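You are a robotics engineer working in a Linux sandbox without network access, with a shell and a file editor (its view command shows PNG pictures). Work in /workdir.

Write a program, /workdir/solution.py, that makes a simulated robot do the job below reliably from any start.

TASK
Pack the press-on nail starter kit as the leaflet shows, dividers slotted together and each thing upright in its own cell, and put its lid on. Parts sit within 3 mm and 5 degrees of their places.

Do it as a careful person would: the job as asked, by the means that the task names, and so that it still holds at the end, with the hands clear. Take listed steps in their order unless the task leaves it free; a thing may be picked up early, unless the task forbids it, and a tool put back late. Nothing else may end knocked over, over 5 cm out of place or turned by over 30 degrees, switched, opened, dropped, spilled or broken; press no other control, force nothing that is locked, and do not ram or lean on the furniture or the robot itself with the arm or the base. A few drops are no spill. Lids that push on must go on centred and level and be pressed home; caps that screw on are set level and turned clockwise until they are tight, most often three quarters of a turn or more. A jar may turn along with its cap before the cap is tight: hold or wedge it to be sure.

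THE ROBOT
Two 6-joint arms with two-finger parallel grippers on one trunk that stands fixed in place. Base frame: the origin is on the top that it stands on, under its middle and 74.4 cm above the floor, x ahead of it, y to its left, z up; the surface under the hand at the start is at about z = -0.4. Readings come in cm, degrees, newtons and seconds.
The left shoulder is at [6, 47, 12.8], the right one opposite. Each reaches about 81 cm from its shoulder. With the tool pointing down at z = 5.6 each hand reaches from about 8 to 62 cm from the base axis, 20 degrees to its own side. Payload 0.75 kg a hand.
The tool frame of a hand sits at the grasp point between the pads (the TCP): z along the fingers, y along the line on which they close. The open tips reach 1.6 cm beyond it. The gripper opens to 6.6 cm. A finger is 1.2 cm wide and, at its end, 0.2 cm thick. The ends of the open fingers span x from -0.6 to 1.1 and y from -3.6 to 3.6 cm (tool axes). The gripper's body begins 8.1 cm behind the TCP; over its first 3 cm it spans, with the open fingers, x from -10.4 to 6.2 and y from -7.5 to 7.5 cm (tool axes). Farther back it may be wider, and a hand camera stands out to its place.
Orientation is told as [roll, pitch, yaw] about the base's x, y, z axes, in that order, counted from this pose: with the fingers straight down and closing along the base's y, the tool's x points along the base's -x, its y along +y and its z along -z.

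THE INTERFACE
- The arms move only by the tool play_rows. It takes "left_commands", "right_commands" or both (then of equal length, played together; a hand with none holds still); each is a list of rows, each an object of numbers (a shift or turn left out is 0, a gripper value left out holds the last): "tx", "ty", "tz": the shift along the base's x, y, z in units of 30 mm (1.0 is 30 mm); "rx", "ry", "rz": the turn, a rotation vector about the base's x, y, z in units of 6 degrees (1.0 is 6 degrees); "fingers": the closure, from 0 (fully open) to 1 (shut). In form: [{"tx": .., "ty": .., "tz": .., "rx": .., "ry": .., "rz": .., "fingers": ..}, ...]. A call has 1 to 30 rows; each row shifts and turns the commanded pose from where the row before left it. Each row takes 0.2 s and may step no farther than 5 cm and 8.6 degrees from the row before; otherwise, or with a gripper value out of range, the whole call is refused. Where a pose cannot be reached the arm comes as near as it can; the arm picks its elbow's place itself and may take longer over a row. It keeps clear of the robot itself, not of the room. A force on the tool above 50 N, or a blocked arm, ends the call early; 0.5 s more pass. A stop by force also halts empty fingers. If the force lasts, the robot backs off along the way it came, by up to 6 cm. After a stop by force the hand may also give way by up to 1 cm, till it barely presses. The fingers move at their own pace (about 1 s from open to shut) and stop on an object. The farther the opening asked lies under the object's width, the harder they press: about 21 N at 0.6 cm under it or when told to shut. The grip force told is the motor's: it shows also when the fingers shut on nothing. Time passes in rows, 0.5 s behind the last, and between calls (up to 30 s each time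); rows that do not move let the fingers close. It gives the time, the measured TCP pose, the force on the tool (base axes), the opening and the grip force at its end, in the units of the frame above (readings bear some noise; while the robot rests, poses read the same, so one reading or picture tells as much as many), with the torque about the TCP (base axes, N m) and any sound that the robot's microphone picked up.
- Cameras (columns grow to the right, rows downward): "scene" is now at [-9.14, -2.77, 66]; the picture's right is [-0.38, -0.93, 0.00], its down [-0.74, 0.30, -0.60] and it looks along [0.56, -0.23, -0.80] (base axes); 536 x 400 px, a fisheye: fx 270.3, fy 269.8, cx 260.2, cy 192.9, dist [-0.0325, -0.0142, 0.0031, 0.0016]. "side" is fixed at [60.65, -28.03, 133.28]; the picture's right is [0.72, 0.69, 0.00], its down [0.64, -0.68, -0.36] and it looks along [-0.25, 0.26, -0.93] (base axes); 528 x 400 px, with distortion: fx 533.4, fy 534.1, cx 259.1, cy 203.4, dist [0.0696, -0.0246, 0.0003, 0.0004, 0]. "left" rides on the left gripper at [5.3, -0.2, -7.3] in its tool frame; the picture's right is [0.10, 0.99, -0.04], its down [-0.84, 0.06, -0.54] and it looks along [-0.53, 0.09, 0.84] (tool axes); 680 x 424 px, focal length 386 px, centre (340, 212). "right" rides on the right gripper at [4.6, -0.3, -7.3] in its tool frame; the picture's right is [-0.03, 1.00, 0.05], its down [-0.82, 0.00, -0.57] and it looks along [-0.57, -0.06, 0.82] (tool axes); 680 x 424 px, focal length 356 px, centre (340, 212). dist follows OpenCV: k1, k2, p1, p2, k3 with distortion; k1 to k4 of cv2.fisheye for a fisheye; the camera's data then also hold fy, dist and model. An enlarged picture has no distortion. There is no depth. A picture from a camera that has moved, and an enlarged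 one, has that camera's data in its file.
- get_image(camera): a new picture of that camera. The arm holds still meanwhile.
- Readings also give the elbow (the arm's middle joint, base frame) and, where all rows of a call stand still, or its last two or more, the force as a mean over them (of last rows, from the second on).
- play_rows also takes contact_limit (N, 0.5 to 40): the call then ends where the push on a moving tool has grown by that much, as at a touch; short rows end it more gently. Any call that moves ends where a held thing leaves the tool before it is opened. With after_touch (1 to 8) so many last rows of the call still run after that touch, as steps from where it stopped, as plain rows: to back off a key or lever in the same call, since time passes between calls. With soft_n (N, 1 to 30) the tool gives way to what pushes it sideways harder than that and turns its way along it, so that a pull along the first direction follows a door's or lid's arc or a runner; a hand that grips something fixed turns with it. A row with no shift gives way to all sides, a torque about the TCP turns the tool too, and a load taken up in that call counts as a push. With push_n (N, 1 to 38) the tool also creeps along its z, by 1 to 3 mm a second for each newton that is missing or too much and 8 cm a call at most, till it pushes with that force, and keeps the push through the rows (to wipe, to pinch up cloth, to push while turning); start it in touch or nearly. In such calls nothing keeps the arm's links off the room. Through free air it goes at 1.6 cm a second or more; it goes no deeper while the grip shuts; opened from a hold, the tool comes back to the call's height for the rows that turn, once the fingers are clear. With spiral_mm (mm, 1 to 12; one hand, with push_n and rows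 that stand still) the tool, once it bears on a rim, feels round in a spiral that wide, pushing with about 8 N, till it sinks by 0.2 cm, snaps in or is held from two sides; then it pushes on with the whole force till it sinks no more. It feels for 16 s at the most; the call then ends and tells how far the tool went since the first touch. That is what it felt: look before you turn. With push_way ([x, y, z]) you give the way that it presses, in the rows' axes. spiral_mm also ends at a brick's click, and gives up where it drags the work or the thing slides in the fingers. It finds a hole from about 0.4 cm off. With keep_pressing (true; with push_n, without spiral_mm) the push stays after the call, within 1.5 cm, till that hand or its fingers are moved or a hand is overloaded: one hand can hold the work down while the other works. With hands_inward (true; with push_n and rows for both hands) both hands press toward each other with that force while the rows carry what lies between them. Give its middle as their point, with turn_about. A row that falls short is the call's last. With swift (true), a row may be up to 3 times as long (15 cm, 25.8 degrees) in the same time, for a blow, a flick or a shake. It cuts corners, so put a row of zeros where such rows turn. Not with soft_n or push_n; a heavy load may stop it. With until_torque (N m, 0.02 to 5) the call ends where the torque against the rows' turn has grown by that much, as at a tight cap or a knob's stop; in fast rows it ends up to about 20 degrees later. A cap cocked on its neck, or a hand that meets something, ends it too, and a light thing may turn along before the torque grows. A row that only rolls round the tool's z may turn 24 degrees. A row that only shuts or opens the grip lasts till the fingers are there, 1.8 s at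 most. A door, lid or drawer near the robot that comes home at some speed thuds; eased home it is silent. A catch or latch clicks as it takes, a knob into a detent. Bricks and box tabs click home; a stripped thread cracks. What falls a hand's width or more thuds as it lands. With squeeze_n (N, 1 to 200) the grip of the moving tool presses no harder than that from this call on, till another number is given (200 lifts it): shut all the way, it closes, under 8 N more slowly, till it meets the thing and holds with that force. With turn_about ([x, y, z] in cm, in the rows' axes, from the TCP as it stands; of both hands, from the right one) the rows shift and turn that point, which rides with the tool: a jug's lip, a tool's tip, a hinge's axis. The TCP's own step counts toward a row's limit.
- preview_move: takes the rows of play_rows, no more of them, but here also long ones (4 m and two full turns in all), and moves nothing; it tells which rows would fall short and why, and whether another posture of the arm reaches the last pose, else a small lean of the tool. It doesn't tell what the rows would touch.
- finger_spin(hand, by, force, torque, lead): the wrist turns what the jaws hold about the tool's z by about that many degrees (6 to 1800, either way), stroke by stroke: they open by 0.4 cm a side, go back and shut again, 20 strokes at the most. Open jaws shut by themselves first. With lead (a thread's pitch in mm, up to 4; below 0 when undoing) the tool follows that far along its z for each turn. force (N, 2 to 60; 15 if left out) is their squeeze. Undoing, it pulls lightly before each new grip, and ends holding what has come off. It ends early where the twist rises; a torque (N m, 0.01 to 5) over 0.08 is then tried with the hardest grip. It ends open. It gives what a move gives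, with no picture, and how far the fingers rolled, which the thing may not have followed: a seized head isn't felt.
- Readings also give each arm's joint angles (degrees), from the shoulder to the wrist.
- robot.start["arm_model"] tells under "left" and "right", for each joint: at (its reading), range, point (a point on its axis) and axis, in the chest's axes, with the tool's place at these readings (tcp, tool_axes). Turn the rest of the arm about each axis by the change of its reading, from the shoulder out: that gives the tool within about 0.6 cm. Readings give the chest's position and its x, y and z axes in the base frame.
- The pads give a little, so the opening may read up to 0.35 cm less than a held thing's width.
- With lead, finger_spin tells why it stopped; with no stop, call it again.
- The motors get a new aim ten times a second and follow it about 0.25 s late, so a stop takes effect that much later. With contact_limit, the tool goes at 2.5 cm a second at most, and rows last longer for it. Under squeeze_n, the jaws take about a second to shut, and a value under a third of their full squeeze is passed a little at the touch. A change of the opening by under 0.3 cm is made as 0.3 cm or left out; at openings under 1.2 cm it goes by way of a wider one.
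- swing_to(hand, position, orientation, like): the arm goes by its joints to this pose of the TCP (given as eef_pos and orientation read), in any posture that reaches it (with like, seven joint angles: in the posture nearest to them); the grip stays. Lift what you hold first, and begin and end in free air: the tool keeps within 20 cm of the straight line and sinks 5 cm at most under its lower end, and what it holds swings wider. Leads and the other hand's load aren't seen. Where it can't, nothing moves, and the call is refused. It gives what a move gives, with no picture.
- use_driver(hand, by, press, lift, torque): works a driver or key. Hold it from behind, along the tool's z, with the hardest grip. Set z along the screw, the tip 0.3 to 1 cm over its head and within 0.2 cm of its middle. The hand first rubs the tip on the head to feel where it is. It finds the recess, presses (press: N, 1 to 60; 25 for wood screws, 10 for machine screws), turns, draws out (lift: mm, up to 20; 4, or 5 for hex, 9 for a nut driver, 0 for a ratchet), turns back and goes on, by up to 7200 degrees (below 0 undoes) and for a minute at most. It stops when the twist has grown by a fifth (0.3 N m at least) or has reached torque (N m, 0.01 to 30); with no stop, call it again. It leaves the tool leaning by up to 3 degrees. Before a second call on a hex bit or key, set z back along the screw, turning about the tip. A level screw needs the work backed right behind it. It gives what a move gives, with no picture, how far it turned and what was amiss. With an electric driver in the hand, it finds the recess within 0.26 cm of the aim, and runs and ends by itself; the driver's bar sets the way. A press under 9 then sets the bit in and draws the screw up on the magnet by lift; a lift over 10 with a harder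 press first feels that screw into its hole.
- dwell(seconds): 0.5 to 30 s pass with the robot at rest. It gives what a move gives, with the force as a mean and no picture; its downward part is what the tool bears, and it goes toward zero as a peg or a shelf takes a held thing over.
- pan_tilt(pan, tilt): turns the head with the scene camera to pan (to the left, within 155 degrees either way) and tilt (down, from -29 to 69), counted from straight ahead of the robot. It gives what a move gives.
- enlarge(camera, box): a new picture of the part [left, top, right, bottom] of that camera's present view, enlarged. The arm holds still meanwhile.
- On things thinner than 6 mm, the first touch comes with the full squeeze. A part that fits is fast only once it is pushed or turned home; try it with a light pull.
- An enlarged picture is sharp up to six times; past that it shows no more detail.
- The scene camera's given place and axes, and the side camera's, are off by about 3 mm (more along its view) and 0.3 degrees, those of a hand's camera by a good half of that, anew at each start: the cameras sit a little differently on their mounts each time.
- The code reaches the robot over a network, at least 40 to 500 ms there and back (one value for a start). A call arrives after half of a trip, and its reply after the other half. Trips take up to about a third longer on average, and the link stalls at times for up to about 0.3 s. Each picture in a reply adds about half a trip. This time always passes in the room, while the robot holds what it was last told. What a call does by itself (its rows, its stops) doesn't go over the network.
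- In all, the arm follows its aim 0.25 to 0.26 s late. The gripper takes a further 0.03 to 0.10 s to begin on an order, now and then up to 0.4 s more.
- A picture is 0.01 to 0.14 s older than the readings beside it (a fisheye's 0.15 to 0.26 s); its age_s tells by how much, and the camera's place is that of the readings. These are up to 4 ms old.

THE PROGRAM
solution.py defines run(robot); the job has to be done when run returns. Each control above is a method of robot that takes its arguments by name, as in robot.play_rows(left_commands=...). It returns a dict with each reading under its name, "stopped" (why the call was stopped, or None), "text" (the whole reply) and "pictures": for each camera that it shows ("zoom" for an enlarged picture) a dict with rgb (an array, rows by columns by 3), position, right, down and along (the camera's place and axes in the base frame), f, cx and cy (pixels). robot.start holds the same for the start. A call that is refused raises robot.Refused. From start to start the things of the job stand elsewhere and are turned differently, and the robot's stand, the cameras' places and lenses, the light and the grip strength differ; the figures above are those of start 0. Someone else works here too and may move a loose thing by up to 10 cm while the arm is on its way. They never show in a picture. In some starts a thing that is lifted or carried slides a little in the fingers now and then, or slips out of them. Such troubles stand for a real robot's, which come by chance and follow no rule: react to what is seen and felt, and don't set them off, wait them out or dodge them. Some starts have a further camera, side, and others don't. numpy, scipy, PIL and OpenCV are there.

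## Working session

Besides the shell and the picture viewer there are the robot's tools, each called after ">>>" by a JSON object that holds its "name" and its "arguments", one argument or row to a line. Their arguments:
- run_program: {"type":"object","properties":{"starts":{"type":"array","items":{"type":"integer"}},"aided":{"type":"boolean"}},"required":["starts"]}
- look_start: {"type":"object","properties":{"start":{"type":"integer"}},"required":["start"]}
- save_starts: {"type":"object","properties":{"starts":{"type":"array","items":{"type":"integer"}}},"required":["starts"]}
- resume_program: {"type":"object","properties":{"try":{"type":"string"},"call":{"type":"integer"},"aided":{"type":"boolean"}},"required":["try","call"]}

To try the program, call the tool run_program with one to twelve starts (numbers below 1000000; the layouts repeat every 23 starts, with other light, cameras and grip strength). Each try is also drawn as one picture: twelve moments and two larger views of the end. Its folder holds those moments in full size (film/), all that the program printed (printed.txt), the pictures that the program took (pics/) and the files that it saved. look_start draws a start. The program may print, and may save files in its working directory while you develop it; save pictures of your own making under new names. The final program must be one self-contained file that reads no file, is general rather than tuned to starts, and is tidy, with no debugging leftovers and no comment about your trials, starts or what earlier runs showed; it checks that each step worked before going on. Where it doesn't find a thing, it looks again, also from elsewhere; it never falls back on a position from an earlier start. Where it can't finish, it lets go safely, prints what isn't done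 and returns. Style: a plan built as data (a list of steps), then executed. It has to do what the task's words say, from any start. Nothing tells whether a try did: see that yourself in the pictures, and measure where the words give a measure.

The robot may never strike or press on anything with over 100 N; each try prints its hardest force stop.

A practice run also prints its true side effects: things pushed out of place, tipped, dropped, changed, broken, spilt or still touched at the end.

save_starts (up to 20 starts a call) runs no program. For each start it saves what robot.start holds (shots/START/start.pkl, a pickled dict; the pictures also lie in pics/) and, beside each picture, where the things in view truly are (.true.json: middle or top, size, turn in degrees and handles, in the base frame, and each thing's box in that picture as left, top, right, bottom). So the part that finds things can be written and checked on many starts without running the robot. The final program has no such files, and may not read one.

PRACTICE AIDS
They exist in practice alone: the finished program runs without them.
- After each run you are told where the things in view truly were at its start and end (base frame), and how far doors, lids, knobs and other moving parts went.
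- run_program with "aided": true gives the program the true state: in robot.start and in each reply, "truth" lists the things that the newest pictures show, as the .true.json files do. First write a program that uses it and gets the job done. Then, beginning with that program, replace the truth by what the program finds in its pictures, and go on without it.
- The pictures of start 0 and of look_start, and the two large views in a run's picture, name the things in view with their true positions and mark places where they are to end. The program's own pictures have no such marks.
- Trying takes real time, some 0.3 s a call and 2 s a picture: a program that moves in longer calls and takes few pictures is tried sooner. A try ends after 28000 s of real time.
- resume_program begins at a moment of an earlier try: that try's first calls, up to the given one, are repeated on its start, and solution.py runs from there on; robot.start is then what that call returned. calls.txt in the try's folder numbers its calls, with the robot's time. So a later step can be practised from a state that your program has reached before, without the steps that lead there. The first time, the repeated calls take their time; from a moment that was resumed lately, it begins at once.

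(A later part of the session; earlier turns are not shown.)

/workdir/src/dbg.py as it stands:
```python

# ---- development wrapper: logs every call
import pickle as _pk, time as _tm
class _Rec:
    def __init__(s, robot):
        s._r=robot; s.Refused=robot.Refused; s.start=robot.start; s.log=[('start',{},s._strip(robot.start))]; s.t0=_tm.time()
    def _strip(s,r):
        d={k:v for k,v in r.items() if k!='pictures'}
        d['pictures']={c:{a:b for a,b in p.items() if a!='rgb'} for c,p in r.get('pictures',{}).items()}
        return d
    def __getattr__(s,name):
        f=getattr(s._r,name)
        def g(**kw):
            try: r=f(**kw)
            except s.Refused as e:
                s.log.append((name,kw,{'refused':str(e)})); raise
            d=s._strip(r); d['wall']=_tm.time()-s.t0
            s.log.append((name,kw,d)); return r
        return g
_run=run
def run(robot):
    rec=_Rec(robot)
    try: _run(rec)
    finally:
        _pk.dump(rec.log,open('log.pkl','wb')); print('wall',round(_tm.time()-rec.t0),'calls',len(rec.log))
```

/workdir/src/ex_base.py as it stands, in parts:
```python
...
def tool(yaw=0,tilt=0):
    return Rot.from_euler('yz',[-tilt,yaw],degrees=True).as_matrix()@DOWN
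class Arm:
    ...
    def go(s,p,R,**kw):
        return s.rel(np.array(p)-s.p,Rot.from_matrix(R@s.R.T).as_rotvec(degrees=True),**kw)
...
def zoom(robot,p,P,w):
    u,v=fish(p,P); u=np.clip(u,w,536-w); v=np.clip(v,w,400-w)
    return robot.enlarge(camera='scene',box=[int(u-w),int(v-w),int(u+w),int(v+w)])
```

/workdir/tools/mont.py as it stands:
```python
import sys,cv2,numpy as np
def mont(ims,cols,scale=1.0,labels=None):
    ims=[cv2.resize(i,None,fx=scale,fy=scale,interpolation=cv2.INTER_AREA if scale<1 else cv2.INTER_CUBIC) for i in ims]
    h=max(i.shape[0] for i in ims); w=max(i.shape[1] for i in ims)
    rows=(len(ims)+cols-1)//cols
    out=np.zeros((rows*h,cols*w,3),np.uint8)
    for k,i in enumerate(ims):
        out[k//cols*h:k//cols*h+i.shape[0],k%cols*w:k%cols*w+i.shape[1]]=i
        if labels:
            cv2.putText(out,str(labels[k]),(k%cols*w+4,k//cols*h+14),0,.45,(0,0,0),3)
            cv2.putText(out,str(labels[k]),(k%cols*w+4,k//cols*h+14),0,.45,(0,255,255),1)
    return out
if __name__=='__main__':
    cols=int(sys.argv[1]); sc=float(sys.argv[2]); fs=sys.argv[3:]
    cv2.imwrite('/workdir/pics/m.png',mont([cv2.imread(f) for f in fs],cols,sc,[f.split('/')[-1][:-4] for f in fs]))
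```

>>> {"name": "run_program", "arguments": {
  "starts": [0],
  "aided": true
}}

```text
start 0: the program ran to its end; ended at 92 s after 97 calls; force stops 0; side effects: none; picture: runs/005_start0/film.png
truly, at the start (base frame, cm): starter kit box middle [34.3, 2.1, 2.7], turned -92.0 degrees; long divider middle [28.4, 27.1, 1.7], turned 65.0 degrees; short divider middle [31.6, 21.0, 1.7], turned -74.0 degrees; upper tier middle [20.2, -21.1, 1.6], turned 85.0 degrees; short divider middle [38.6, 30.9, 1.7], turned -104.0 degrees; short divider middle [35.9, 20.0, 1.7], turned 76.0 degrees; bow lid middle [32.5, -25.5, 2.0], turned 76.0 degrees; mini glue bottle middle [47.2, 14.2, 2.7], turned -104.0 degrees; mini oil bottle middle [45.1, 24.8, 2.7], turned -123.0 degrees; mini buffer block middle [39.6, 23.1, 2.7], turned -14.0 degrees; mini lotion bottle middle [51.5, 31.8, 2.7], turned -104.0 degrees; base coat bottle middle [39.4, 16.9, 2.7], turned -102.0 degrees; top coat bottle middle [60.9, 21.2, 2.2], turned -153.0 degrees; mini remover bottle middle [50.1, 25.9, 2.7], turned -104.0 degrees; glitter vial middle [48.7, 19.6, 2.7], turned -119.0 degrees; nail case middle [21.6, 11.1, 1.1], turned 74.0 degrees
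truly, at the end (base frame, cm): starter kit box middle [34.3, 2.1, 2.7], turned -92.0 degrees; long divider middle [28.4, 27.1, 1.7], turned 65.0 degrees; short divider middle [31.6, 21.0, 1.7], turned -74.0 degrees; upper tier middle [20.2, -21.1, 1.6], turned 85.0 degrees; short divider middle [38.6, 30.9, 1.7], turned -104.0 degrees; short divider middle [35.9, 20.0, 1.7], turned 76.0 degrees; bow lid middle [32.5, -25.5, 2.0], turned 76.0 degrees; mini glue bottle middle [47.2, 14.2, 2.7], turned -104.0 degrees; mini oil bottle middle [45.1, 24.8, 2.7], turned -123.0 degrees; mini buffer block middle [39.6, 23.1, 2.7], turned -14.0 degrees; mini lotion bottle middle [51.5, 31.8, 2.7], turned -104.0 degrees; base coat bottle middle [39.4, 16.9, 2.7], turned -102.0 degrees; top coat bottle middle [60.9, 21.2, 2.2], turned -153.0 degrees; mini remover bottle middle [50.1, 25.9, 2.7], turned -104.0 degrees; glitter vial middle [48.7, 19.6, 2.7], turned -119.0 degrees; nail case middle [21.6, 11.1, 1.1], turned 74.0 degrees
 1 [ 0.03 -0.02  0.05] [-0.7, 1.5, 0.7] [-4.8  7.3 -2.6]
0 1 [ 0.14 -0.04 -0.04] [-0.7, 1.5, 0.8] [-5.3  8.1 -1.6]
0 -1 [0.01 0.01 0.  ] [-0.7, 1.5, 0.8] [-4.2  5.5 -0.6]
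0 -1 [ 0.01 -0.02  0.  ] [-0.8, 1.4, 0.8] [-1.6  3.3  0.7]
0 -1 [ 0.   -0.01  0.  ] [-0.8, 1.4, 0.8] [ 1.4 -1.5  0.5]
0 -1 [ 0.02 -0.01  0.  ] [-0.8, 1.4, 0.8] [ 2.  -2.9  1.8]
0 -1 [ 0.    0.07 -0.06] [-0.8, 1.4, 0.8] [ 3.4 -3.7  1.7]
0 -1 [-0.06  0.05 -0.19] [-0.7, 1.5, 0.8] [ 4.1 -3.9  1.1]
0 -1 [-0.02  0.01 -0.08] [-0.6, 1.5, 0.8] [ 3.8 -5.3  1.3]
0 -1 [-0.11 -0.03 -0.1 ] [-0.5, 1.6, 0.8] [ 4.4 -5.7  1. ]
1 1 [-0.07  0.09 -0.26] [-0.3, 1.7, 0.8] [ 5.  -7.5  1.2]
1 1 [-0.02  0.04 -0.08] [-0.2, 1.8, 0.8] [ 5.4 -7.5  1.4]
1 1 [-0.07  0.12 -0.22] [0.0, 1.9, 0.8] [ 6.2 -9.2  0.9]
1 1 [-0.03  0.03 -0.03] [0.0, 1.9, 0.8] [ 5.9 -7.9  1.2]
1 1 [-0.08  0.1   0.08] [0.0, 1.9, 0.9] [ 6.3 -8.9  1.2]
1 1 [-0.03  0.05  0.02] [0.0, 1.9, 0.9] [ 5.4 -8.3  0.8]
1 1 [-0.03  0.07  0.04] [0.0, 1.9, 0.9] [ 4.9 -8.2  0.9]
1 1 [-0.06  0.09 -0.04] [0.0, 1.9, 0.9] [ 5.8 -8.7  1.2]
1 -1 [0. 0. 0.] [0.0, 1.9, 0.9] [ 2.7 -6.  -0.4]
1 -1 [0. 0. 0.] [0.0, 1.9, 0.9] [ 1.4 -0.8 -1. ]
1 -1 [-0.02  0.03  0.01] [0.1, 2.0, 0.9] [-2.2  3.1 -2.2]
1 -1 [ 0.02 -0.03  0.12] [0.0, 1.9, 0.9] [-0.6  4.5 -2.2]
1 -1 [ 0.08 -0.14  0.37] [-0.3, 1.7, 0.8] [-3.6  5.5 -2. ]
1 -1 [ 0.   -0.01  0.  ] [-0.3, 1.7, 0.8] [-3.2  5.3 -2.6]
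1 -1 [ 0.09 -0.1   0.3 ] [-0.6, 1.5, 0.8] [-4.2  7.1 -1.1]
1 -1 [ 0.04 -0.09  0.08] [-0.7, 1.4, 0.8] [-5.5  8.2 -1.3]
2 1 [ 0.   -0.01  0.11] [-0.8, 1.4, 0.8] [-5.1  8.1 -1.4]
2 1 [ 0.03 -0.03  0.13] [-0.8, 1.4, 0.8] [-4.3  8.2 -0.9]
2 1 [ 0.01 -0.01  0.09] [-0.8, 1.4, 0.8] [-4.7  7.4 -2. ]
2 1 [-0.02  0.03  0.  ] [-0.7, 1.5, 0.8] [-2.2  4.2 -0.6]
2 1 [0.01 0.   0.16] [-0.6, 1.5, 0.8] [-4.8  7.  -2.1]
2 1 [-0.02 -0.02  0.08] [-0.6, 1.5, 0.8] [-3.7  6.9 -1.9]
2 1 [0.01 0.01 0.08] [-0.6, 1.5, 0.8] [-5.2  7.8 -1.7]
2 1 [ 0.   -0.03  0.14] [-0.7, 1.5, 0.8] [-5.   7.8 -1. ]
2 -1 [-0.03 -0.03  0.01] [-0.7, 1.5, 0.8] [-2.3  3.8 -0.6]
2 -1 [ 0.01 -0.02 -0.01] [-0.7, 1.4, 0.8] [-2.5  6.6  0.3]
2 -1 [ 0.05 -0.03 -0.09] [-0.8, 1.4, 0.8] [-2.6  4.8 -1.2]
2 -1 [ 0.02 -0.04  0.01] [-1.0, 1.3, 0.8] [0.2 2.2 0.2]
2 -1 [ 0.02 -0.09 -0.07] [-1.1, 1.2, 0.8] [ 1.7 -2.2  1.6]
2 -1 [ 0.02 -0.04  0.  ] [-1.3, 1.1, 0.8] [ 0.5 -0.6  0.9]
2 -1 [0. 0. 0.] [-1.3, 1.1, 0.8] [ 0.3 -0.6  1.7]
2 -1 [-0.01  0.04 -0.21] [-1.2, 1.2, 0.8] [ 1.4 -1.6  0.7]
4.0
1.99
0.0
2.12 times; it has an f, cx and cy of its own (424, 680, 3)
wall 92 calls 98
```

```bash
cd /workdir; ls runs; ls runs/*5_start0/pics/*.png | xargs -n1 basename | tr '\n' ' '; head -36 runs/*5_start0/printed.txt
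```

```text
002_start1
004_start0
005_start0
000_left.png 000_right.png 000_scene.png 000_side.png 005_scene.png 006_zoom.png 008_left.png 011_left.png 012_zoom.png 014_left.png 017_left.png 018_zoom.png 020_left.png 022_left.png 025_left.png 026_zoom.png 030_left.png 032_left.png 035_left.png 036_zoom.png 046_left.png 056_left.png 066_left.png 077_left.png 087_left.png 097_left.png 099_left.png 102_left.png 104_left.png 105_zoom.png 108_right.png 110_right.png 113_right.png (0, 0, 14) 0 0 [-0.5   0.33 -0.75] [0.6, 0.3, -0.3] None [-5.2  8.1 -3.3]
(0, 0, 8) 0 0 [-0.1  -0.28  0.56] [-0.4, -0.3, -0.3] None [ 0.6 -1.4  2.3]
(2, 3, 8) -30 0 [-0.05  0.11 -1.4 ] [0.2, 1.4, -29.3] None [ 5.2 -8.7  0.6]
(0, 0, 8) -90 0 [0.2  0.3  0.97] [-1.6, -0.7, -89.8] None [-3.3  4.4  0.1]
(0, 0, 8) -90 20 [-0.13 -0.34 -0.95] [-0.1, -19.3, -90.3] None [ 4.2 -7.1 -0.1]
(0, 0, 8) -135 0 [0.21 0.34 0.99] [-0.5, -1.7, -134.5] None [-5.3  8.1 -1.5]
(0, 0, 8) -180 0 [ 0.27 -0.15  0.41] [1.0, -0.5, 179.9] None [ 0.  -1.3  0.8]
(0, -4, 8) 0 20 [-0.05 -0.03 -0.1 ] [2.0, -20.5, -0.1] None [-2.8  6.7 -1.7]
(0, 4, 8) 45 0 [-0.26 -0.39 -0.63] [0.9, -1.4, 44.6] None [ 5.  -6.9 -0.4]
(0, 0, 8) 0 0 [0.32 0.41 0.66] [-1.0, 1.2, 1.4] None [-4.4  7.4 -1.4]
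0 1 [0. 0. 0.] [-1.0, 1.2, 1.4] [-4.   7.5 -1.8]
0 1 [ 0.01 -0.08  0.02] [-0.8, 1.4, 1.2] [-4.9  7.4 -0.7]
0 1 [ 0.06 -0.04  0.04] [-0.8, 1.4, 1.1] [-4.5  7.2 -2.2]
0 1 [ 0.04 -0.1  -0.05] [-0.7, 1.4, 1.0] [-5.4  7.1 -1.1]
0 1 [ 0.01 -0.01  0.05] [-0.7, 1.4, 0.9] [-5.   7.  -1.5]
0 1 [ 0.03 -0.04 -0.05] [-0.7, 1.5, 0.9] [-5.7  7.6 -1.1]
0 1 [ 0.03 -0.02  0.05] [-0.7, 1.5, 0.7] [-4.8  7.3 -2.6]
0 1 [ 0.14 -0.04 -0.04] [-0.7, 1.5, 0.8] [-5.3  8.1 -1.6]
0 -1 [0.01 0.01 0.  ] [-0.7, 1.5, 0.8] [-4.2  5.5 -0.6]
0 -1 [ 0.01 -0.02  0.  ] [-0.8, 1.4, 0.8] [-1.6  3.3  0.7]
0 -1 [ 0.   -0.01  0.  ] [-0.8, 1.4, 0.8] [ 1.4 -1.5  0.5]
0 -1 [ 0.02 -0.01  0.  ] [-0.8, 1.4, 0.8] [ 2.  -2.9  1.8]
0 -1 [ 0.    0.07 -0.06] [-0.8, 1.4, 0.8] [ 3.4 -3.7  1.7]
0 -1 [-0.06  0.05 -0.19] [-0.7, 1.5, 0.8] [ 4.1 -3.9  1.1]
0 -1 [-0.02  0.01 -0.08] [-0.6, 1.5, 0.8] [ 3.8 -5.3  1.3]
0 -1 [-0.11 -0.03 -0.1 ] [-0.5, 1.6, 0.8] [ 4.4 -5.7  1. ]
1 1 [-0.07  0.09 -0.26] [-0.3, 1.7, 0.8] [ 5.  -7.5  1.2]
1 1 [-0.02  0.04 -0.08] [-0.2, 1.8, 0.8] [ 5.4 -7.5  1.4]
1 1 [-0.07  0.12 -0.22] [0.0, 1.9, 0.8] [ 6.2 -9.2  0.9]
1 1 [-0.03  0.03 -0.03] [0.0, 1.9, 0.8] [ 5.9 -7.9  1.2]
1 1 [-0.08  0.1   0.08] [0.0, 1.9, 0.9] [ 6.3 -8.9  1.2]
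1 1 [-0.03  0.05  0.02] [0.0, 1.9, 0.9] [ 5.4 -8.3  0.8]
1 1 [-0.03  0.07  0.04] [0.0, 1.9, 0.9] [ 4.9 -8.2  0.9]
1 1 [-0.06  0.09 -0.04] [0.0, 1.9, 0.9] [ 5.8 -8.7  1.2]
1 -1 [0. 0. 0.] [0.0, 1.9, 0.9] [ 2.7 -6.  -0.4]
1 -1 [0. 0. 0.] [0.0, 1.9, 0.9] [ 1.4 -0.8 -1. ]
```

```bash
cd /workdir; P=runs/005_start0/pics; python3 tools/mont.py 3 0.85 $P/008_left.png $P/011_left.png $P/017_left.png $P/025_left.png $P/102_left.png $P/104_left.png $P/105_zoom.png $P/108_right.png $P/113_right.png $P/012_zoom.png $P/018_zoom.png $P/026_zoom.png
```

```text
(no output)
```

View /workdir/pics/m.png

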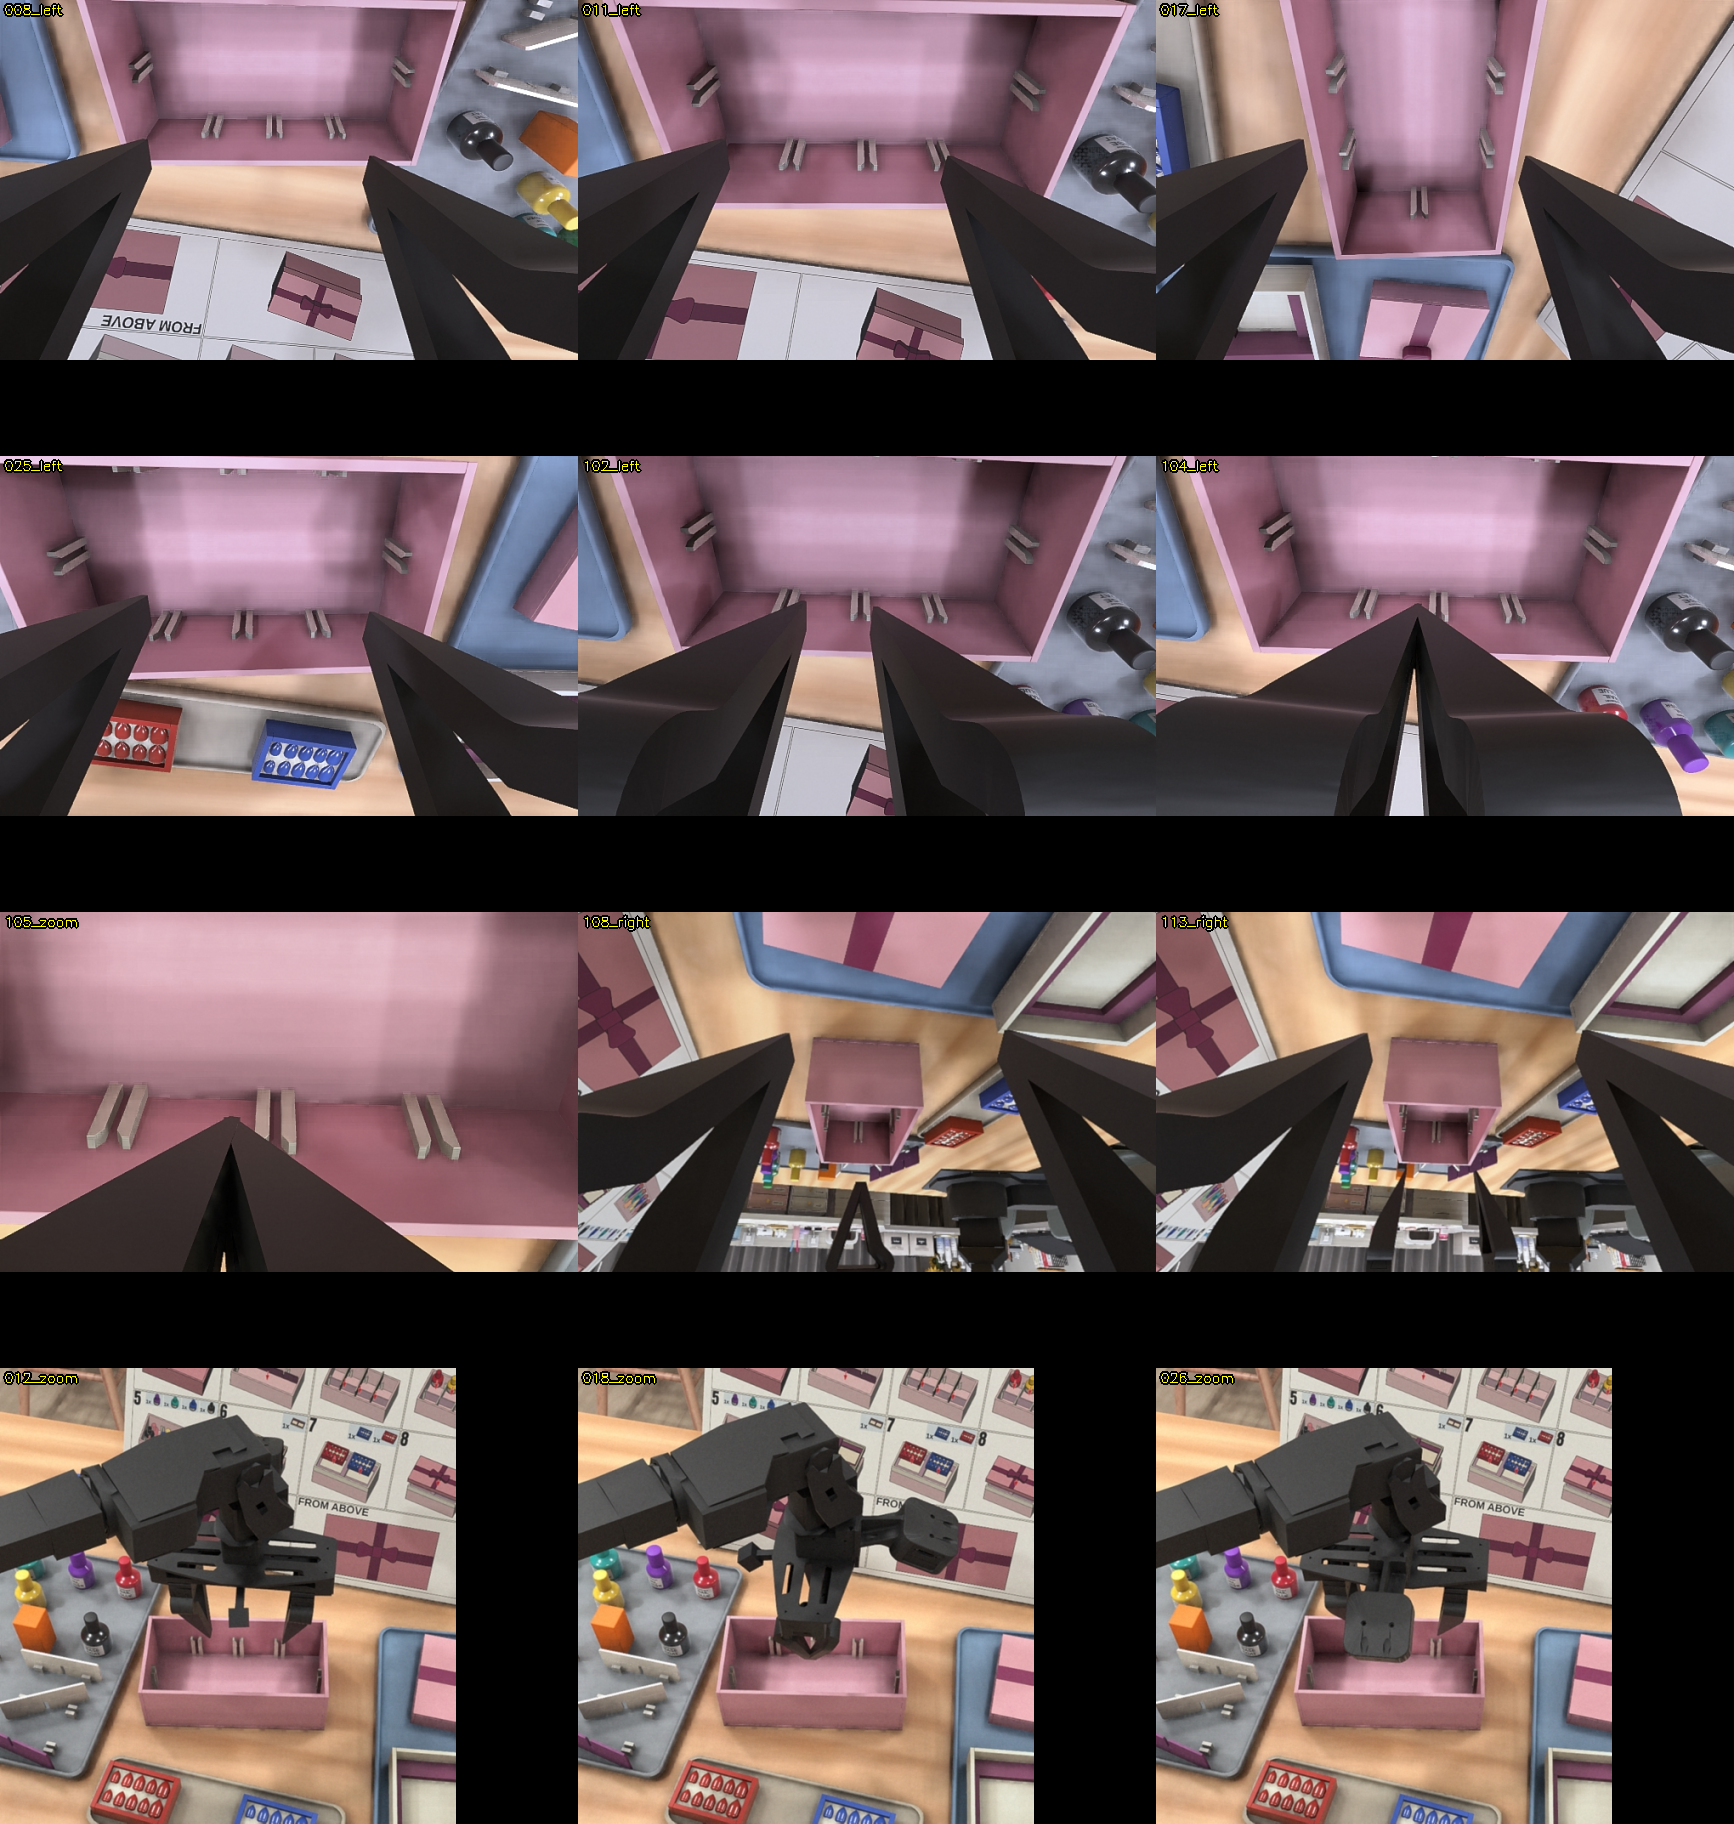

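```bash
cd /workdir; python3 -c "import matplotlib" ; cat > tools/kin.py <<'E'
import numpy as np
from scipy.spatial.transform import Rotation as Rot
DOWN=np.diag([-1.,1,-1])
J6=[0,1,3,4,5,6]
class Kin:
    def __init__(s,start,h):
        m=start['arm_model'][h]; C=np.array(start['chest axes']).T; c=np.array(start['chest position'])
        s.h=h
        s.q0=np.radians(m['at'])[J6]; s.pt=np.array(m['point'])[J6]@C.T+c; s.ax=np.array(m['axis'])[J6]@C.T
        s.ax/=np.linalg.norm(s.ax,axis=1)[:,None]
        s.p0=C@m['tcp']+c; s.R0=Rot.from_matrix(C@np.array(m['tool_axes']).T).as_matrix()
    def fk(s,q):
        R=np.eye(3);t=np.zeros(3);A=[];P=[]
        for a,p,d in zip(s.ax,s.pt,q-s.q0):
            A.append(R@a);P.append(R@p+t)
            r=Rot.from_rotvec(a*d).as_matrix(); t=t+R@(p-r@p); R=R@r
        p=R@s.p0+t; A=np.array(A);P=np.array(P)
        return p,R@s.R0,np.vstack([np.cross(A,p-P).T,A.T])
    def ik(s,p,R,q):
        for i in range(30):
            a,b,J=s.fk(q); e=np.r_[p-a,Rot.from_matrix(R@b.T).as_rotvec()]
            if np.abs(e).max()<1e-6: break
            q=q+np.clip(np.linalg.solve(J,e),-.3,.3)
        return q
    def pose(s,r):
        return np.array(r[s.h+'_eef_pos']),Rot.from_euler('xyz',r[s.h+'_orientation'],degrees=True).as_matrix()@DOWN
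E
python3 - <<'E'
import sys,pickle; sys.path.insert(0,'tools')
from kin import *
np.set_printoptions(precision=2,suppress=True,linewidth=200,sign=' ',floatmode='fixed')
log=pickle.load(open('runs/005_start0/log.pkl','rb'))
K=Kin(log[0][2],'left'); cp,cR=K.pose(log[0][2])
E=[];T=[];D=[]
for i,(n,kw,r) in enumerate(log):
    if n!='play_rows' or 'left_commands' not in kw: continue
    for row in kw['left_commands']:
        cp=cp+3*np.array([row.get(k,0) for k in('tx','ty','tz')]); cR=Rot.from_rotvec(6*np.array([row.get(k,0) for k in('rx','ry','rz')]),degrees=True).as_matrix()@cR
    qr=np.radians(r['left_joint angles'])[J6]; p,R=K.pose(r)
    q=K.ik(p,R,qr); qc=K.ik(cp,cR,qr); J=K.fk(q)[2]
    tau=J.T@np.r_[np.array(r['left_wrist_force'])/100,r['left_ft_torque']]
    E.append(np.degrees(qc-q));T.append(tau);D.append(np.degrees(q-qr))
    if i<62: print(i,np.degrees(q),np.degrees(qc-q),tau)
print(np.mean(D,0),np.std(D,0))
E=np.array(E)[12:58];T=np.array(T)[12:58]
for j in range(6): 
    c=np.polyfit(E[:,j],T[:,j],1); print(j,c,np.std(T[:,j]-np.polyval(c,E[:,j])).round(3),E[:,j].min().round(2),E[:,j].max().round(2))
print([ (n,round(r['wall']-log[i][2].get('wall',0),1)) for i,(n,kw,r) in enumerate(log[1:22])])
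E
```

```text
1 [ 26.20 -27.41 101.00   0.54 105.85  26.50] [ 0.38 -0.57  1.73 -0.51 -0.57  0.04] [ 0.08 -0.24 -1.09  0.12 -0.49  0.09]
6 [58.07 37.25 47.30 -0.02 96.13 57.73] [-0.10  0.91 -1.77 -0.05  0.94 -0.00] [ 0.12  1.37  2.56  0.12  1.85 -0.05]
8 [ 58.04  37.90  55.11   0.00  86.50  57.70] [-0.36  0.79 -0.48 -0.01  0.28  0.04] [ 0.15 -1.21 -0.98  0.03 -0.27 -0.03]
11 [ 53.95  35.83  62.54   0.43  83.02  24.55] [-0.06 -0.55 -0.83 -0.74  0.50 -0.26] [ 0.42 -0.61 -2.58  0.13 -1.96  0.04]
13 [ 56.78  37.72  54.67   1.70  87.92 -33.14] [ 0.53 -0.40  0.79 -1.38 -1.77  0.10] [ 0.18  0.10  1.22  0.00  1.18  0.04]
16 [ 53.85  27.18  78.59  13.28  59.26 -41.82] [ 0.12 -1.56  1.07 -1.11 -1.75  0.59] [ 0.09 -0.10 -2.09  0.20 -1.46  0.02]
18 [ 56.73  37.49  55.04   1.73  87.60 -77.89] [ 0.51 -1.45  2.73 -1.14 -3.70 -0.16] [-0.06  0.86  2.47  0.02  1.89  0.11]
20 [  57.28   38.11   55.04    0.93   86.25 -122.92] [ 0.26 -1.62  3.85 -0.06 -4.17 -0.42] [ 0.29 -0.48 -0.52  0.20 -0.26  0.08]
23 [ 60.25  50.78  33.40  -0.58  97.38 -30.75] [ 0.59 -1.24  2.42 -1.37 -2.53  0.75] [-0.61  1.51  2.35 -0.23  2.02 -0.04]
24 [ 66.81  40.68  53.84 -19.88  79.65  69.63] [ 0.01  0.51 -1.07  0.08  0.45  0.16] [-0.46  1.16  2.12  0.20  1.50 -0.07]
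26 [ 56.31  31.53  68.48  -1.17  81.12 101.07] [-0.90 -1.14  0.56  1.22 -0.66 -0.36] [-0.10 -0.06 -2.06 -0.08 -1.73 -0.03]
28 [ 56.66  37.19  56.19   1.59  86.42  57.94] [ 0.07  0.66 -1.25  0.18  0.75 -0.59] [-0.23  0.84  2.27 -0.10  1.69  0.07]
31 [ 56.66  37.19  56.19   1.59  86.42  57.94] [-0.02  0.81 -1.51  0.18  0.87 -0.68] [-0.42  1.05  2.36 -0.18  1.67  0.05]
32 [ 56.68  37.64  55.36   1.66  87.08  57.76] [-0.13  0.51 -0.94  0.12  0.32 -0.59] [-0.00  0.44  2.06 -0.05  1.71  0.07]
33 [ 56.65  37.82  54.97   1.66  87.30  57.64] [-0.19  0.49 -0.82  0.12  0.23 -0.55] [-0.13  1.23  2.42 -0.10  1.64  0.07]
34 [ 56.69  38.19  54.40   1.60  87.58  57.59] [-0.32  0.26 -0.52  0.17  0.06 -0.59] [ 0.34  0.67  2.18  0.06  1.73  0.04]
35 [ 56.69  38.23  54.24   1.60  87.71  57.49] [-0.41  0.38 -0.64  0.17  0.06 -0.57] [ 0.15  0.86  2.22  0.00  1.65  0.07]
36 [ 56.65  38.42  53.99   1.69  87.81  57.46] [-0.46  0.34 -0.67  0.09  0.08 -0.62] [ 0.31  0.68  2.30  0.04  1.85  0.06]
37 [ 56.64  38.51  53.73   1.69  87.99  57.25] [-0.53  0.41 -0.69  0.09  0.03 -0.50] [-0.00  1.43  2.55 -0.09  1.67  0.05]
38 [ 56.54  38.82  53.26   1.69  88.15  57.25] [-0.52  0.26 -0.49  0.09 -0.01 -0.59] [-0.02  0.95  2.48 -0.03  1.89  0.05]
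40 [ 56.52  38.81  53.28   1.68  88.15  57.23] [-0.42  0.11 -0.23  0.09 -0.13 -0.49] [ 0.24  0.44  1.65  0.03  1.40  0.05]
41 [ 56.54  38.74  53.40   1.65  87.95  57.25] [-0.34  0.02 -0.08  0.12 -0.06 -0.41] [-0.27 -0.27  0.60 -0.15  0.77  0.03]
42 [ 56.54  38.76  53.36   1.65  87.97  57.25] [-0.26 -0.16  0.24  0.12 -0.20 -0.33] [-0.19 -0.27 -0.55 -0.12 -0.38  0.00]
43 [ 56.53  38.82  53.27   1.65  88.01  57.24] [-0.16 -0.36  0.61  0.12 -0.37 -0.24] [-0.03 -0.90 -1.17 -0.04 -0.59 -0.03]
44 [ 56.49  38.66  53.66   1.66  87.78  57.19] [-0.03 -0.36  0.49  0.12 -0.25 -0.10] [-0.42 -0.94 -1.52 -0.15 -0.95 -0.03]
45 [ 56.50  38.61  54.11   1.69  87.51  57.19] [ 0.05 -0.46  0.30  0.09 -0.11 -0.02] [-0.61 -0.63 -1.46 -0.28 -1.05 -0.10]
46 [ 56.53  38.65  54.20   1.63  87.47  57.23] [ 0.11 -0.65  0.48  0.14 -0.19  0.04] [-0.09 -0.77 -1.75 -0.09 -1.26 -0.08]
47 [ 56.64  38.70  54.30   1.66  87.45  57.33] [ 0.09 -0.85  0.64  0.11 -0.29  0.02] [-0.29 -0.59 -1.77 -0.14 -1.36 -0.04]
49 [ 56.66  38.64  54.90   1.64  87.13  57.33] [ 0.02 -1.01  0.44  0.14 -0.14 -0.05] [-0.01 -0.75 -2.25 -0.05 -1.72 -0.07]
50 [ 56.64  38.67  55.02   1.67  87.13  57.31] [-0.03 -1.26  0.72  0.11 -0.31 -0.09] [-0.21 -0.86 -2.35 -0.08 -1.75 -0.05]
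51 [ 56.64  38.54  55.66   1.65  86.84  57.30] [-0.09 -1.36  0.47  0.13 -0.18 -0.14] [-0.13 -0.69 -2.67 -0.05 -2.15  0.00]
52 [ 56.65  38.44  55.90   1.65  86.70  57.30] [-0.16 -1.48  0.62  0.13 -0.21 -0.21] [-0.33 -0.84 -2.50 -0.16 -1.92 -0.04]
53 [ 56.66  38.08  56.38   1.65  86.57  57.41] [-0.23 -1.34  0.52  0.13 -0.24 -0.38] [-0.25 -0.79 -2.68 -0.11 -2.07 -0.01]
54 [ 56.66  37.92  56.62   1.65  86.49  57.40] [-0.29 -1.40  0.66  0.13 -0.32 -0.44] [-0.05 -0.59 -2.39 -0.03 -1.91  0.02]
55 [ 56.65  37.72  56.91   1.65  86.41  57.39] [-0.33 -1.41  0.75  0.13 -0.40 -0.49] [ 0.15 -0.63 -2.34  0.02 -1.84  0.01]
56 [ 56.65  37.45  57.47   1.65  86.12  57.38] [-0.39 -1.35  0.57  0.13 -0.28 -0.55] [-0.15 -0.77 -2.61 -0.03 -1.99  0.06]
58 [ 56.65  37.45  57.47   1.65  86.12  57.38] [-0.33 -1.14  0.20  0.13 -0.12 -0.49] [ 0.48  0.14 -1.26  0.18 -1.21  0.03]
59 [ 56.65  37.45  57.47   1.65  86.12  57.38] [-0.27 -0.92 -0.18  0.13  0.04 -0.42] [-0.39  0.45 -0.07 -0.21 -0.33 -0.00]
60 [ 56.63  37.48  57.40   1.68  86.30  57.37] [-0.20 -0.73 -0.49  0.10  0.03 -0.34] [ 0.11  1.16  1.42 -0.02  0.67 -0.02]
61 [ 56.65  37.42  57.27   1.65  86.35  57.39] [-0.15 -0.46 -0.75  0.13  0.14 -0.30] [-1.02  1.20  1.52 -0.47  0.76  0.01]
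[ 0.03 -0.00 -0.01 -0.03 -0.00  0.03] [ 0.03  0.06  0.07  0.04  0.06  0.04]
0 [-0.43 -0.16] 0.274 -0.53 0.11
1 [ 0.80  0.43] 0.582 -1.48 0.81
2 [-3.01  0.21] 0.889 -1.51 0.75
3 [-0.16 -0.08] 0.111 0.09 0.18
4 [ 3.51  0.64] 1.177 -0.4 0.87
5 [-0.20 -0.06] 0.018 -0.68 0.04
[('play_rows', 1.8), ('play_rows', 1.8), ('pan_tilt', 1.0), ('get_image', 1.2), ('enlarge', 0.6), ('play_rows', 2.9), ('get_image', 0.5), ('play_rows', 1.3), ('get_image', 0.8), ('enlarge', 0.6), ('play_rows', 1.8), ('get_image', 0.5), ('play_rows', 2.5), ('get_image', 0.8), ('enlarge', 0.6), ('play_rows', 1.5), ('get_image', 0.6), ('play_rows', 2.1), ('get_image', 0.5), ('play_rows', 2.0), ('get_image', 0.7)]Traceback (most recent call last):
  File "<string>", line 1, in <module>
    import matplotlib
ModuleNotFoundError: No module named 'matplotlib'
```

```bash
cd /workdir; cat > tools/ident.py <<'E'
import sys,pickle; sys.path.insert(0,'tools')
from kin import *
np.set_printoptions(precision=2,suppress=True,linewidth=200,sign=' ',floatmode='fixed')
def series(path,h,off=(0,0,0)):
    log=pickle.load(open(path,'rb'))
    K=Kin(log[0][2],h); cp,cR=K.pose(log[0][2]); cR=DOWN; cp=cp+off
    out=[]
    for i,(n,kw,r) in enumerate(log):
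        if n!='play_rows' or h+'_commands' not in kw: continue
        for row in kw[h+'_commands']:
            cp=cp+3*np.array([row.get(k,0) for k in('tx','ty','tz')]); cR=Rot.from_rotvec(6*np.array([row.get(k,0) for k in('rx','ry','rz')]),degrees=True).as_matrix()@cR
        qr=np.radians(r[h+'_joint angles'])[J6]; p,R=K.pose(r)
        q=K.ik(p,R,qr); qc=K.ik(cp,cR,qr)
        out.append((i,np.degrees(q),np.degrees(qc),np.array(r[h+'_wrist_force']),cp-p))
    return out
if __name__=='__main__':
    for i,q,qc,F,d in series('runs/005_start0/log.pkl','left',(0.2,-0.3,0.8)): print(i,q,qc-q,F)
E
python3 tools/ident.py; python3 - <<'E'
import pickle
for s in range(8):
    d=pickle.load(open(f'/workdir/shots/{s}/start.pkl','rb')); print(d['left_eef_pos'],d['left_orientation'],d['right_eef_pos'],d['right_orientation'])
E
```

```text
1 [ 26.20 -27.41 101.00   0.54 105.85  26.50] [ 0.31 -0.41  0.04  0.09 -0.34  0.45] [ 1.50 -1.70  2.70]
6 [58.07 37.25 47.30 -0.02 96.13 57.73] [-0.04  0.80 -3.11 -0.23  0.98  0.34] [-5.20  8.10 -3.30]
8 [ 58.04  37.90  55.11   0.00  86.50  57.70] [-0.31  0.32 -1.17 -0.19  0.02  0.42] [ 0.60 -1.40  2.30]
11 [ 53.95  35.83  62.54   0.43  83.02  24.55] [-0.29 -0.97 -1.63 -0.10  0.45 -0.25] [ 5.20 -8.70  0.60]
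13 [ 56.78  37.72  54.67   1.70  87.92 -33.14] [-0.01  0.39 -2.11  0.04  0.21 -0.16] [-3.30  4.40  0.10]
16 [ 53.85  27.18  78.59  13.28  59.26 -41.82] [-0.44 -1.23 -0.86  0.53 -0.02 -0.18] [ 4.20 -7.10 -0.10]
18 [ 56.73  37.49  55.04   1.73  87.60 -77.89] [ 0.09  0.26 -1.81 -0.03  0.03 -0.30] [-5.30  8.10 -1.50]
20 [  57.28   38.11   55.04    0.93   86.25 -122.92] [ 0.20  0.49 -1.44  0.09  0.43 -0.14] [ 0.00 -1.30  0.80]
23 [ 60.25  50.78  33.40  -0.58  97.38 -30.75] [ 0.07  0.58 -2.60  0.04  0.43  0.62] [-3.90  9.10 -2.10]
24 [ 66.81  40.68  53.84 -19.88  79.65  69.63] [ 0.07  0.07 -1.60 -0.33  0.04  0.27] [-2.80  6.70 -1.70]
26 [ 56.31  31.53  68.48  -1.17  81.12 101.07] [-0.46 -1.31 -0.69  0.11 -0.15  0.56] [ 5.00 -6.90 -0.40]
28 [ 56.66  37.19  56.19   1.59  86.42  57.94] [ 0.13  0.22 -1.99  0.01  0.51 -0.18] [-4.40  7.40 -1.40]
31 [ 56.66  37.19  56.19   1.59  86.42  57.94] [ 0.04  0.37 -2.25  0.01  0.63 -0.26] [-4.00  7.50 -1.80]
32 [ 56.68  37.64  55.36   1.66  87.08  57.76] [-0.07  0.07 -1.69 -0.05  0.09 -0.18] [-4.90  7.40 -0.70]
33 [ 56.65  37.82  54.97   1.66  87.30  57.64] [-0.13  0.05 -1.57 -0.04 -0.01 -0.14] [-4.50  7.20 -2.20]
34 [ 56.69  38.19  54.40   1.60  87.58  57.59] [-0.26 -0.17 -1.27  0.01 -0.17 -0.18] [-5.40  7.10 -1.10]
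35 [ 56.69  38.23  54.24   1.60  87.71  57.49] [-0.35 -0.05 -1.39  0.01 -0.17 -0.16] [-5.00  7.00 -1.50]
36 [ 56.65  38.42  53.99   1.69  87.81  57.46] [-0.40 -0.09 -1.42 -0.07 -0.15 -0.21] [-5.70  7.60 -1.10]
37 [ 56.64  38.51  53.73   1.69  87.99  57.25] [-0.48 -0.02 -1.44 -0.06 -0.20 -0.09] [-4.80  7.30 -2.60]
38 [ 56.54  38.82  53.26   1.69  88.15  57.25] [-0.46 -0.17 -1.25 -0.06 -0.24 -0.18] [-5.30  8.10 -1.60]
40 [ 56.52  38.81  53.28   1.68  88.15  57.23] [-0.36 -0.32 -0.98 -0.06 -0.36 -0.08] [-4.20  5.50 -0.60]
41 [ 56.54  38.74  53.40   1.65  87.95  57.25] [-0.28 -0.41 -0.83 -0.04 -0.29 -0.00] [-1.60  3.30  0.70]
42 [ 56.54  38.76  53.36   1.65  87.97  57.25] [-0.20 -0.59 -0.51 -0.04 -0.43  0.07] [ 1.40 -1.50  0.50]
43 [ 56.53  38.82  53.27   1.65  88.01  57.24] [-0.10 -0.80 -0.14 -0.04 -0.60  0.17] [ 2.00 -2.90  1.80]
44 [ 56.49  38.66  53.66   1.66  87.78  57.19] [ 0.03 -0.80 -0.26 -0.04 -0.49  0.31] [ 3.40 -3.70  1.70]
45 [ 56.50  38.61  54.11   1.69  87.51  57.19] [ 0.11 -0.90 -0.44 -0.08 -0.34  0.39] [ 4.10 -3.90  1.10]
46 [ 56.53  38.65  54.20   1.63  87.47  57.23] [ 0.17 -1.09 -0.26 -0.02 -0.42  0.45] [ 3.80 -5.30  1.30]
47 [ 56.64  38.70  54.30   1.66  87.45  57.33] [ 0.15 -1.29 -0.09 -0.06 -0.52  0.44] [ 4.40 -5.70  1.00]
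49 [ 56.66  38.64  54.90   1.64  87.13  57.33] [ 0.08 -1.46 -0.29 -0.03 -0.37  0.37] [ 5.00 -7.50  1.20]
50 [ 56.64  38.67  55.02   1.67  87.13  57.31] [ 0.03 -1.71 -0.00 -0.06 -0.55  0.32] [ 5.40 -7.50  1.40]
51 [ 56.64  38.54  55.66   1.65  86.84  57.30] [-0.03 -1.81 -0.25 -0.04 -0.42  0.27] [ 6.20 -9.20  0.90]
52 [ 56.65  38.44  55.90   1.65  86.70  57.30] [-0.10 -1.93 -0.10 -0.03 -0.45  0.20] [ 5.90 -7.90  1.20]
53 [ 56.66  38.08  56.38   1.65  86.57  57.41] [-0.17 -1.80 -0.19 -0.03 -0.48  0.03] [ 6.30 -8.90  1.20]
54 [ 56.66  37.92  56.62   1.65  86.49  57.40] [-0.23 -1.86 -0.05 -0.03 -0.56 -0.03] [ 5.40 -8.30  0.80]
55 [ 56.65  37.72  56.91   1.65  86.41  57.39] [-0.27 -1.87  0.05 -0.03 -0.64 -0.08] [ 4.90 -8.20  0.90]
56 [ 56.65  37.45  57.47   1.65  86.12  57.38] [-0.33 -1.82 -0.13 -0.03 -0.52 -0.14] [ 5.80 -8.70  1.20]
58 [ 56.65  37.45  57.47   1.65  86.12  57.38] [-0.27 -1.60 -0.51 -0.03 -0.36 -0.07] [ 2.70 -6.00 -0.40]
59 [ 56.65  37.45  57.47   1.65  86.12  57.38] [-0.21 -1.38 -0.89 -0.03 -0.20 -0.01] [ 1.40 -0.80 -1.00]
60 [ 56.63  37.48  57.40   1.68  86.30  57.37] [-0.14 -1.19 -1.21 -0.07 -0.21  0.07] [-2.20  3.10 -2.20]
61 [ 56.65  37.42  57.27   1.65  86.35  57.39] [-0.09 -0.91 -1.47 -0.04 -0.10  0.12] [-0.60  4.50 -2.20]
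62 [ 56.66  37.44  56.52   1.64  86.72  57.32] [-0.05 -0.71 -1.11 -0.03 -0.30  0.25] [-3.60  5.50 -2.00]
63 [ 56.67  37.46  56.48   1.64  86.74  57.33] [ 0.01 -0.51 -1.47 -0.03 -0.15  0.30] [-3.20  5.30 -2.60]
64 [ 56.65  37.43  55.96   1.63  86.93  57.32] [ 0.09 -0.25 -1.35 -0.03 -0.17  0.37] [-4.20  7.10 -1.10]
65 [ 56.68  37.55  55.60   1.60  87.03  57.36] [ 0.12 -0.14 -1.39  0.00 -0.10  0.40] [-5.50  8.20 -1.30]
67 [ 56.66  37.48  55.51   1.66  87.10  57.35] [ 0.13 -0.07 -1.48 -0.05  0.02  0.42] [-5.10  8.10 -1.40]
68 [ 56.65  37.57  55.10   1.66  87.42  57.35] [ 0.14 -0.17 -1.25 -0.05 -0.12  0.42] [-4.30  8.20 -0.90]
69 [ 56.65  37.60  54.88   1.66  87.62  57.35] [ 0.14 -0.21 -1.21 -0.05 -0.13  0.43] [-4.70  7.40 -2.00]
70 [ 56.64  37.63  54.82   1.69  87.78  57.34] [ 0.15 -0.24 -1.34 -0.08 -0.10  0.44] [-2.20  4.20 -0.60]
71 [ 56.65  37.71  54.38   1.63  88.23  57.36] [ 0.14 -0.33 -1.08 -0.03 -0.36  0.42] [-4.80  7.00 -2.10]
72 [ 56.68  37.72  54.21   1.63  88.39  57.40] [ 0.11 -0.34 -1.09 -0.03 -0.33  0.40] [-3.70  6.90 -1.90]
73 [ 56.66  37.70  54.08   1.63  88.53  57.39] [ 0.13 -0.32 -1.16 -0.03 -0.28  0.41] [-5.20  7.80 -1.70]
74 [ 56.66  37.68  53.86   1.69  88.69  57.39] [ 0.13 -0.30 -1.12 -0.08 -0.26  0.41] [-5.00  7.80 -1.00]
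76 [ 56.71  37.70  53.80   1.69  88.73  57.43] [ 0.09 -0.32 -0.87 -0.08 -0.48  0.36] [-2.30  3.80 -0.60]
77 [ 56.74  37.71  53.80   1.60  88.66  57.47] [ 0.05 -0.33 -0.68  0.00 -0.61  0.32] [-2.50  6.60  0.30]
78 [ 56.69  37.78  53.85   1.65  88.46  57.42] [ 0.10 -0.40 -0.54 -0.05 -0.60  0.37] [-2.60  4.80 -1.20]
79 [ 56.69  37.69  53.99   1.68  88.19  57.41] [ 0.10 -0.30 -0.50 -0.07 -0.51  0.37] [ 0.20  2.20  0.20]
80 [ 56.74  37.80  53.93   1.65  88.00  57.46] [ 0.06 -0.41 -0.26 -0.04 -0.51  0.32] [ 1.70 -2.20  1.60]
81 [ 56.73  37.71  54.09   1.67  87.71  57.45] [ 0.06 -0.31 -0.24 -0.06 -0.40  0.32] [ 0.50 -0.60  0.90]
82 [ 56.73  37.71  54.09   1.67  87.71  57.45] [ 0.06 -0.31 -0.06 -0.06 -0.59  0.32] [ 0.30 -0.60  1.70]
83 [ 56.71  37.75  54.41   1.70  87.48  57.41] [ 0.08 -0.34 -0.20 -0.10 -0.55  0.35] [ 1.40 -1.60  0.70]
85 [ 56.69  37.76  54.72   1.70  87.16  57.49] [ 0.10 -0.35 -0.51 -0.10 -0.23  0.27] [ 2.50 -2.50  1.40]
87 [ 56.69  37.69  54.85   1.76  87.02  57.48] [ 0.10 -0.28 -0.64 -0.15 -0.09  0.28] [ 2.60 -3.20  1.50]
89 [ 56.71  37.68  54.85   1.76  87.03  57.50] [ 0.08 -0.27 -0.64 -0.15 -0.10  0.26] [ 1.60 -2.80  2.00]
94 [ 57.29  38.83  54.89   1.24  87.68 -32.11] [ 0.14 -0.33 -0.90 -0.26 -0.29 -0.40] [-2.60  4.00  0.70]
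96 [ 57.47  39.01  54.62   1.05  87.89 -32.32] [-0.04 -0.51 -0.63 -0.06 -0.50 -0.20] [-2.70  3.10 -0.40]
[32.83, 13.01, 22.01] [1.1, 0.9, -0.3] [32.79, -12.63, 22.06] [-0.9, 0.9, 0.5]
[33.09, 12.23, 22.32] [1.1, 0.8, -0.3] [31.64, -15.76, 27.59] [-1.0, 0.8, 0.3]
[28.05, 6.64, 26.51] [1.2, 0.7, -0.4] [30.5, -17.7, 27.12] [-0.8, 0.7, 0.4]
[33.6, 10.96, 26.46] [1.1, 0.8, -0.2] [32.79, -12.62, 22.1] [-0.8, 1.0, 0.6]
[34.88, 4.43, 21.42] [1.2, 0.8, -0.5] [30.35, -18.06, 24.89] [-1.0, 0.9, 0.4]
[33.84, 9.88, 21.76] [1.1, 0.7, -0.3] [36.12, -20.89, 21.82] [-0.8, 1.0, 0.3]
[32.13, 14.68, 23.72] [1.0, 0.9, -0.3] [36.49, -20.1, 21.65] [-0.7, 1.0, 0.2]
[31.08, 16.94, 28.56] [1.0, 0.9, -0.3] [33.12, -11.62, 21.73] [-1.0, 0.8, 0.4]
```

```bash
cd /workdir; cat > src/ex3.py <<'E'
def run(robot):
    L,R=Arm(robot,'left'),Arm(robot,'right')
    L.go([24,40,32],tool()); R.go([24,-40,32],tool())
    robot.pan_tilt(pan=0,tilt=55)
    r=robot.get_image(camera='scene'); p=r['pictures']['scene']
    T=r['truth']
    g=lambda n:np.mean([t['centre'] for t in T if n in t['name']],0)
    b=g('box'); 
    zoom(robot,p,[36,0,0],150)
    zoom(robot,p,b,42); zoom(robot,p,g('divider'),55); zoom(robot,p,g('bottle'),55); zoom(robot,p,g('tier'),45); zoom(robot,p,g('lid'),45); zoom(robot,p,b+[-14,0,-2],55)
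    zoom(robot,p,b+[22,-3,10],80)
    for A,sg in((L,1),(R,-1)):
        sh=np.array([6,47*sg,0])
        def visit(P,yaw):
            P=np.array(P,float); d=P-sh; d[2]=0; n=np.linalg.norm(d)
            if n>55: P=P-d/n*(n-55)
            A.go(P,tool(yaw*sg),hold=1); robot.get_image(camera=A.h)
        visit(b+[0,0,15],0); visit(b+[0,5*sg,10],-90); visit(b+[0,2*sg,7],-45); visit(b+[0,0,7],0)
        if sg>0:
            visit(g('bottle')+[0,0,8],0); visit(g('short')+[0,0,8],-90); visit(g('long')+[0,0,8],-90); visit(g('long')+[0,0,8],0); visit(g('case')+[0,0,9],-90)
        else:
            visit(g('lid')+[0,0,7],0); visit(g('lid')+[0,0,7],-90); visit(g('tier')+[0,0,7],-90); visit(g('tier')+[0,0,7],0)
        A.go(A.p+[0,0,10],tool()); A.go([24,40*sg,32],tool())
E
cat src/ex_base.py src/ex3.py src/dbg.py > solution.py
```

```text
(no output)
```

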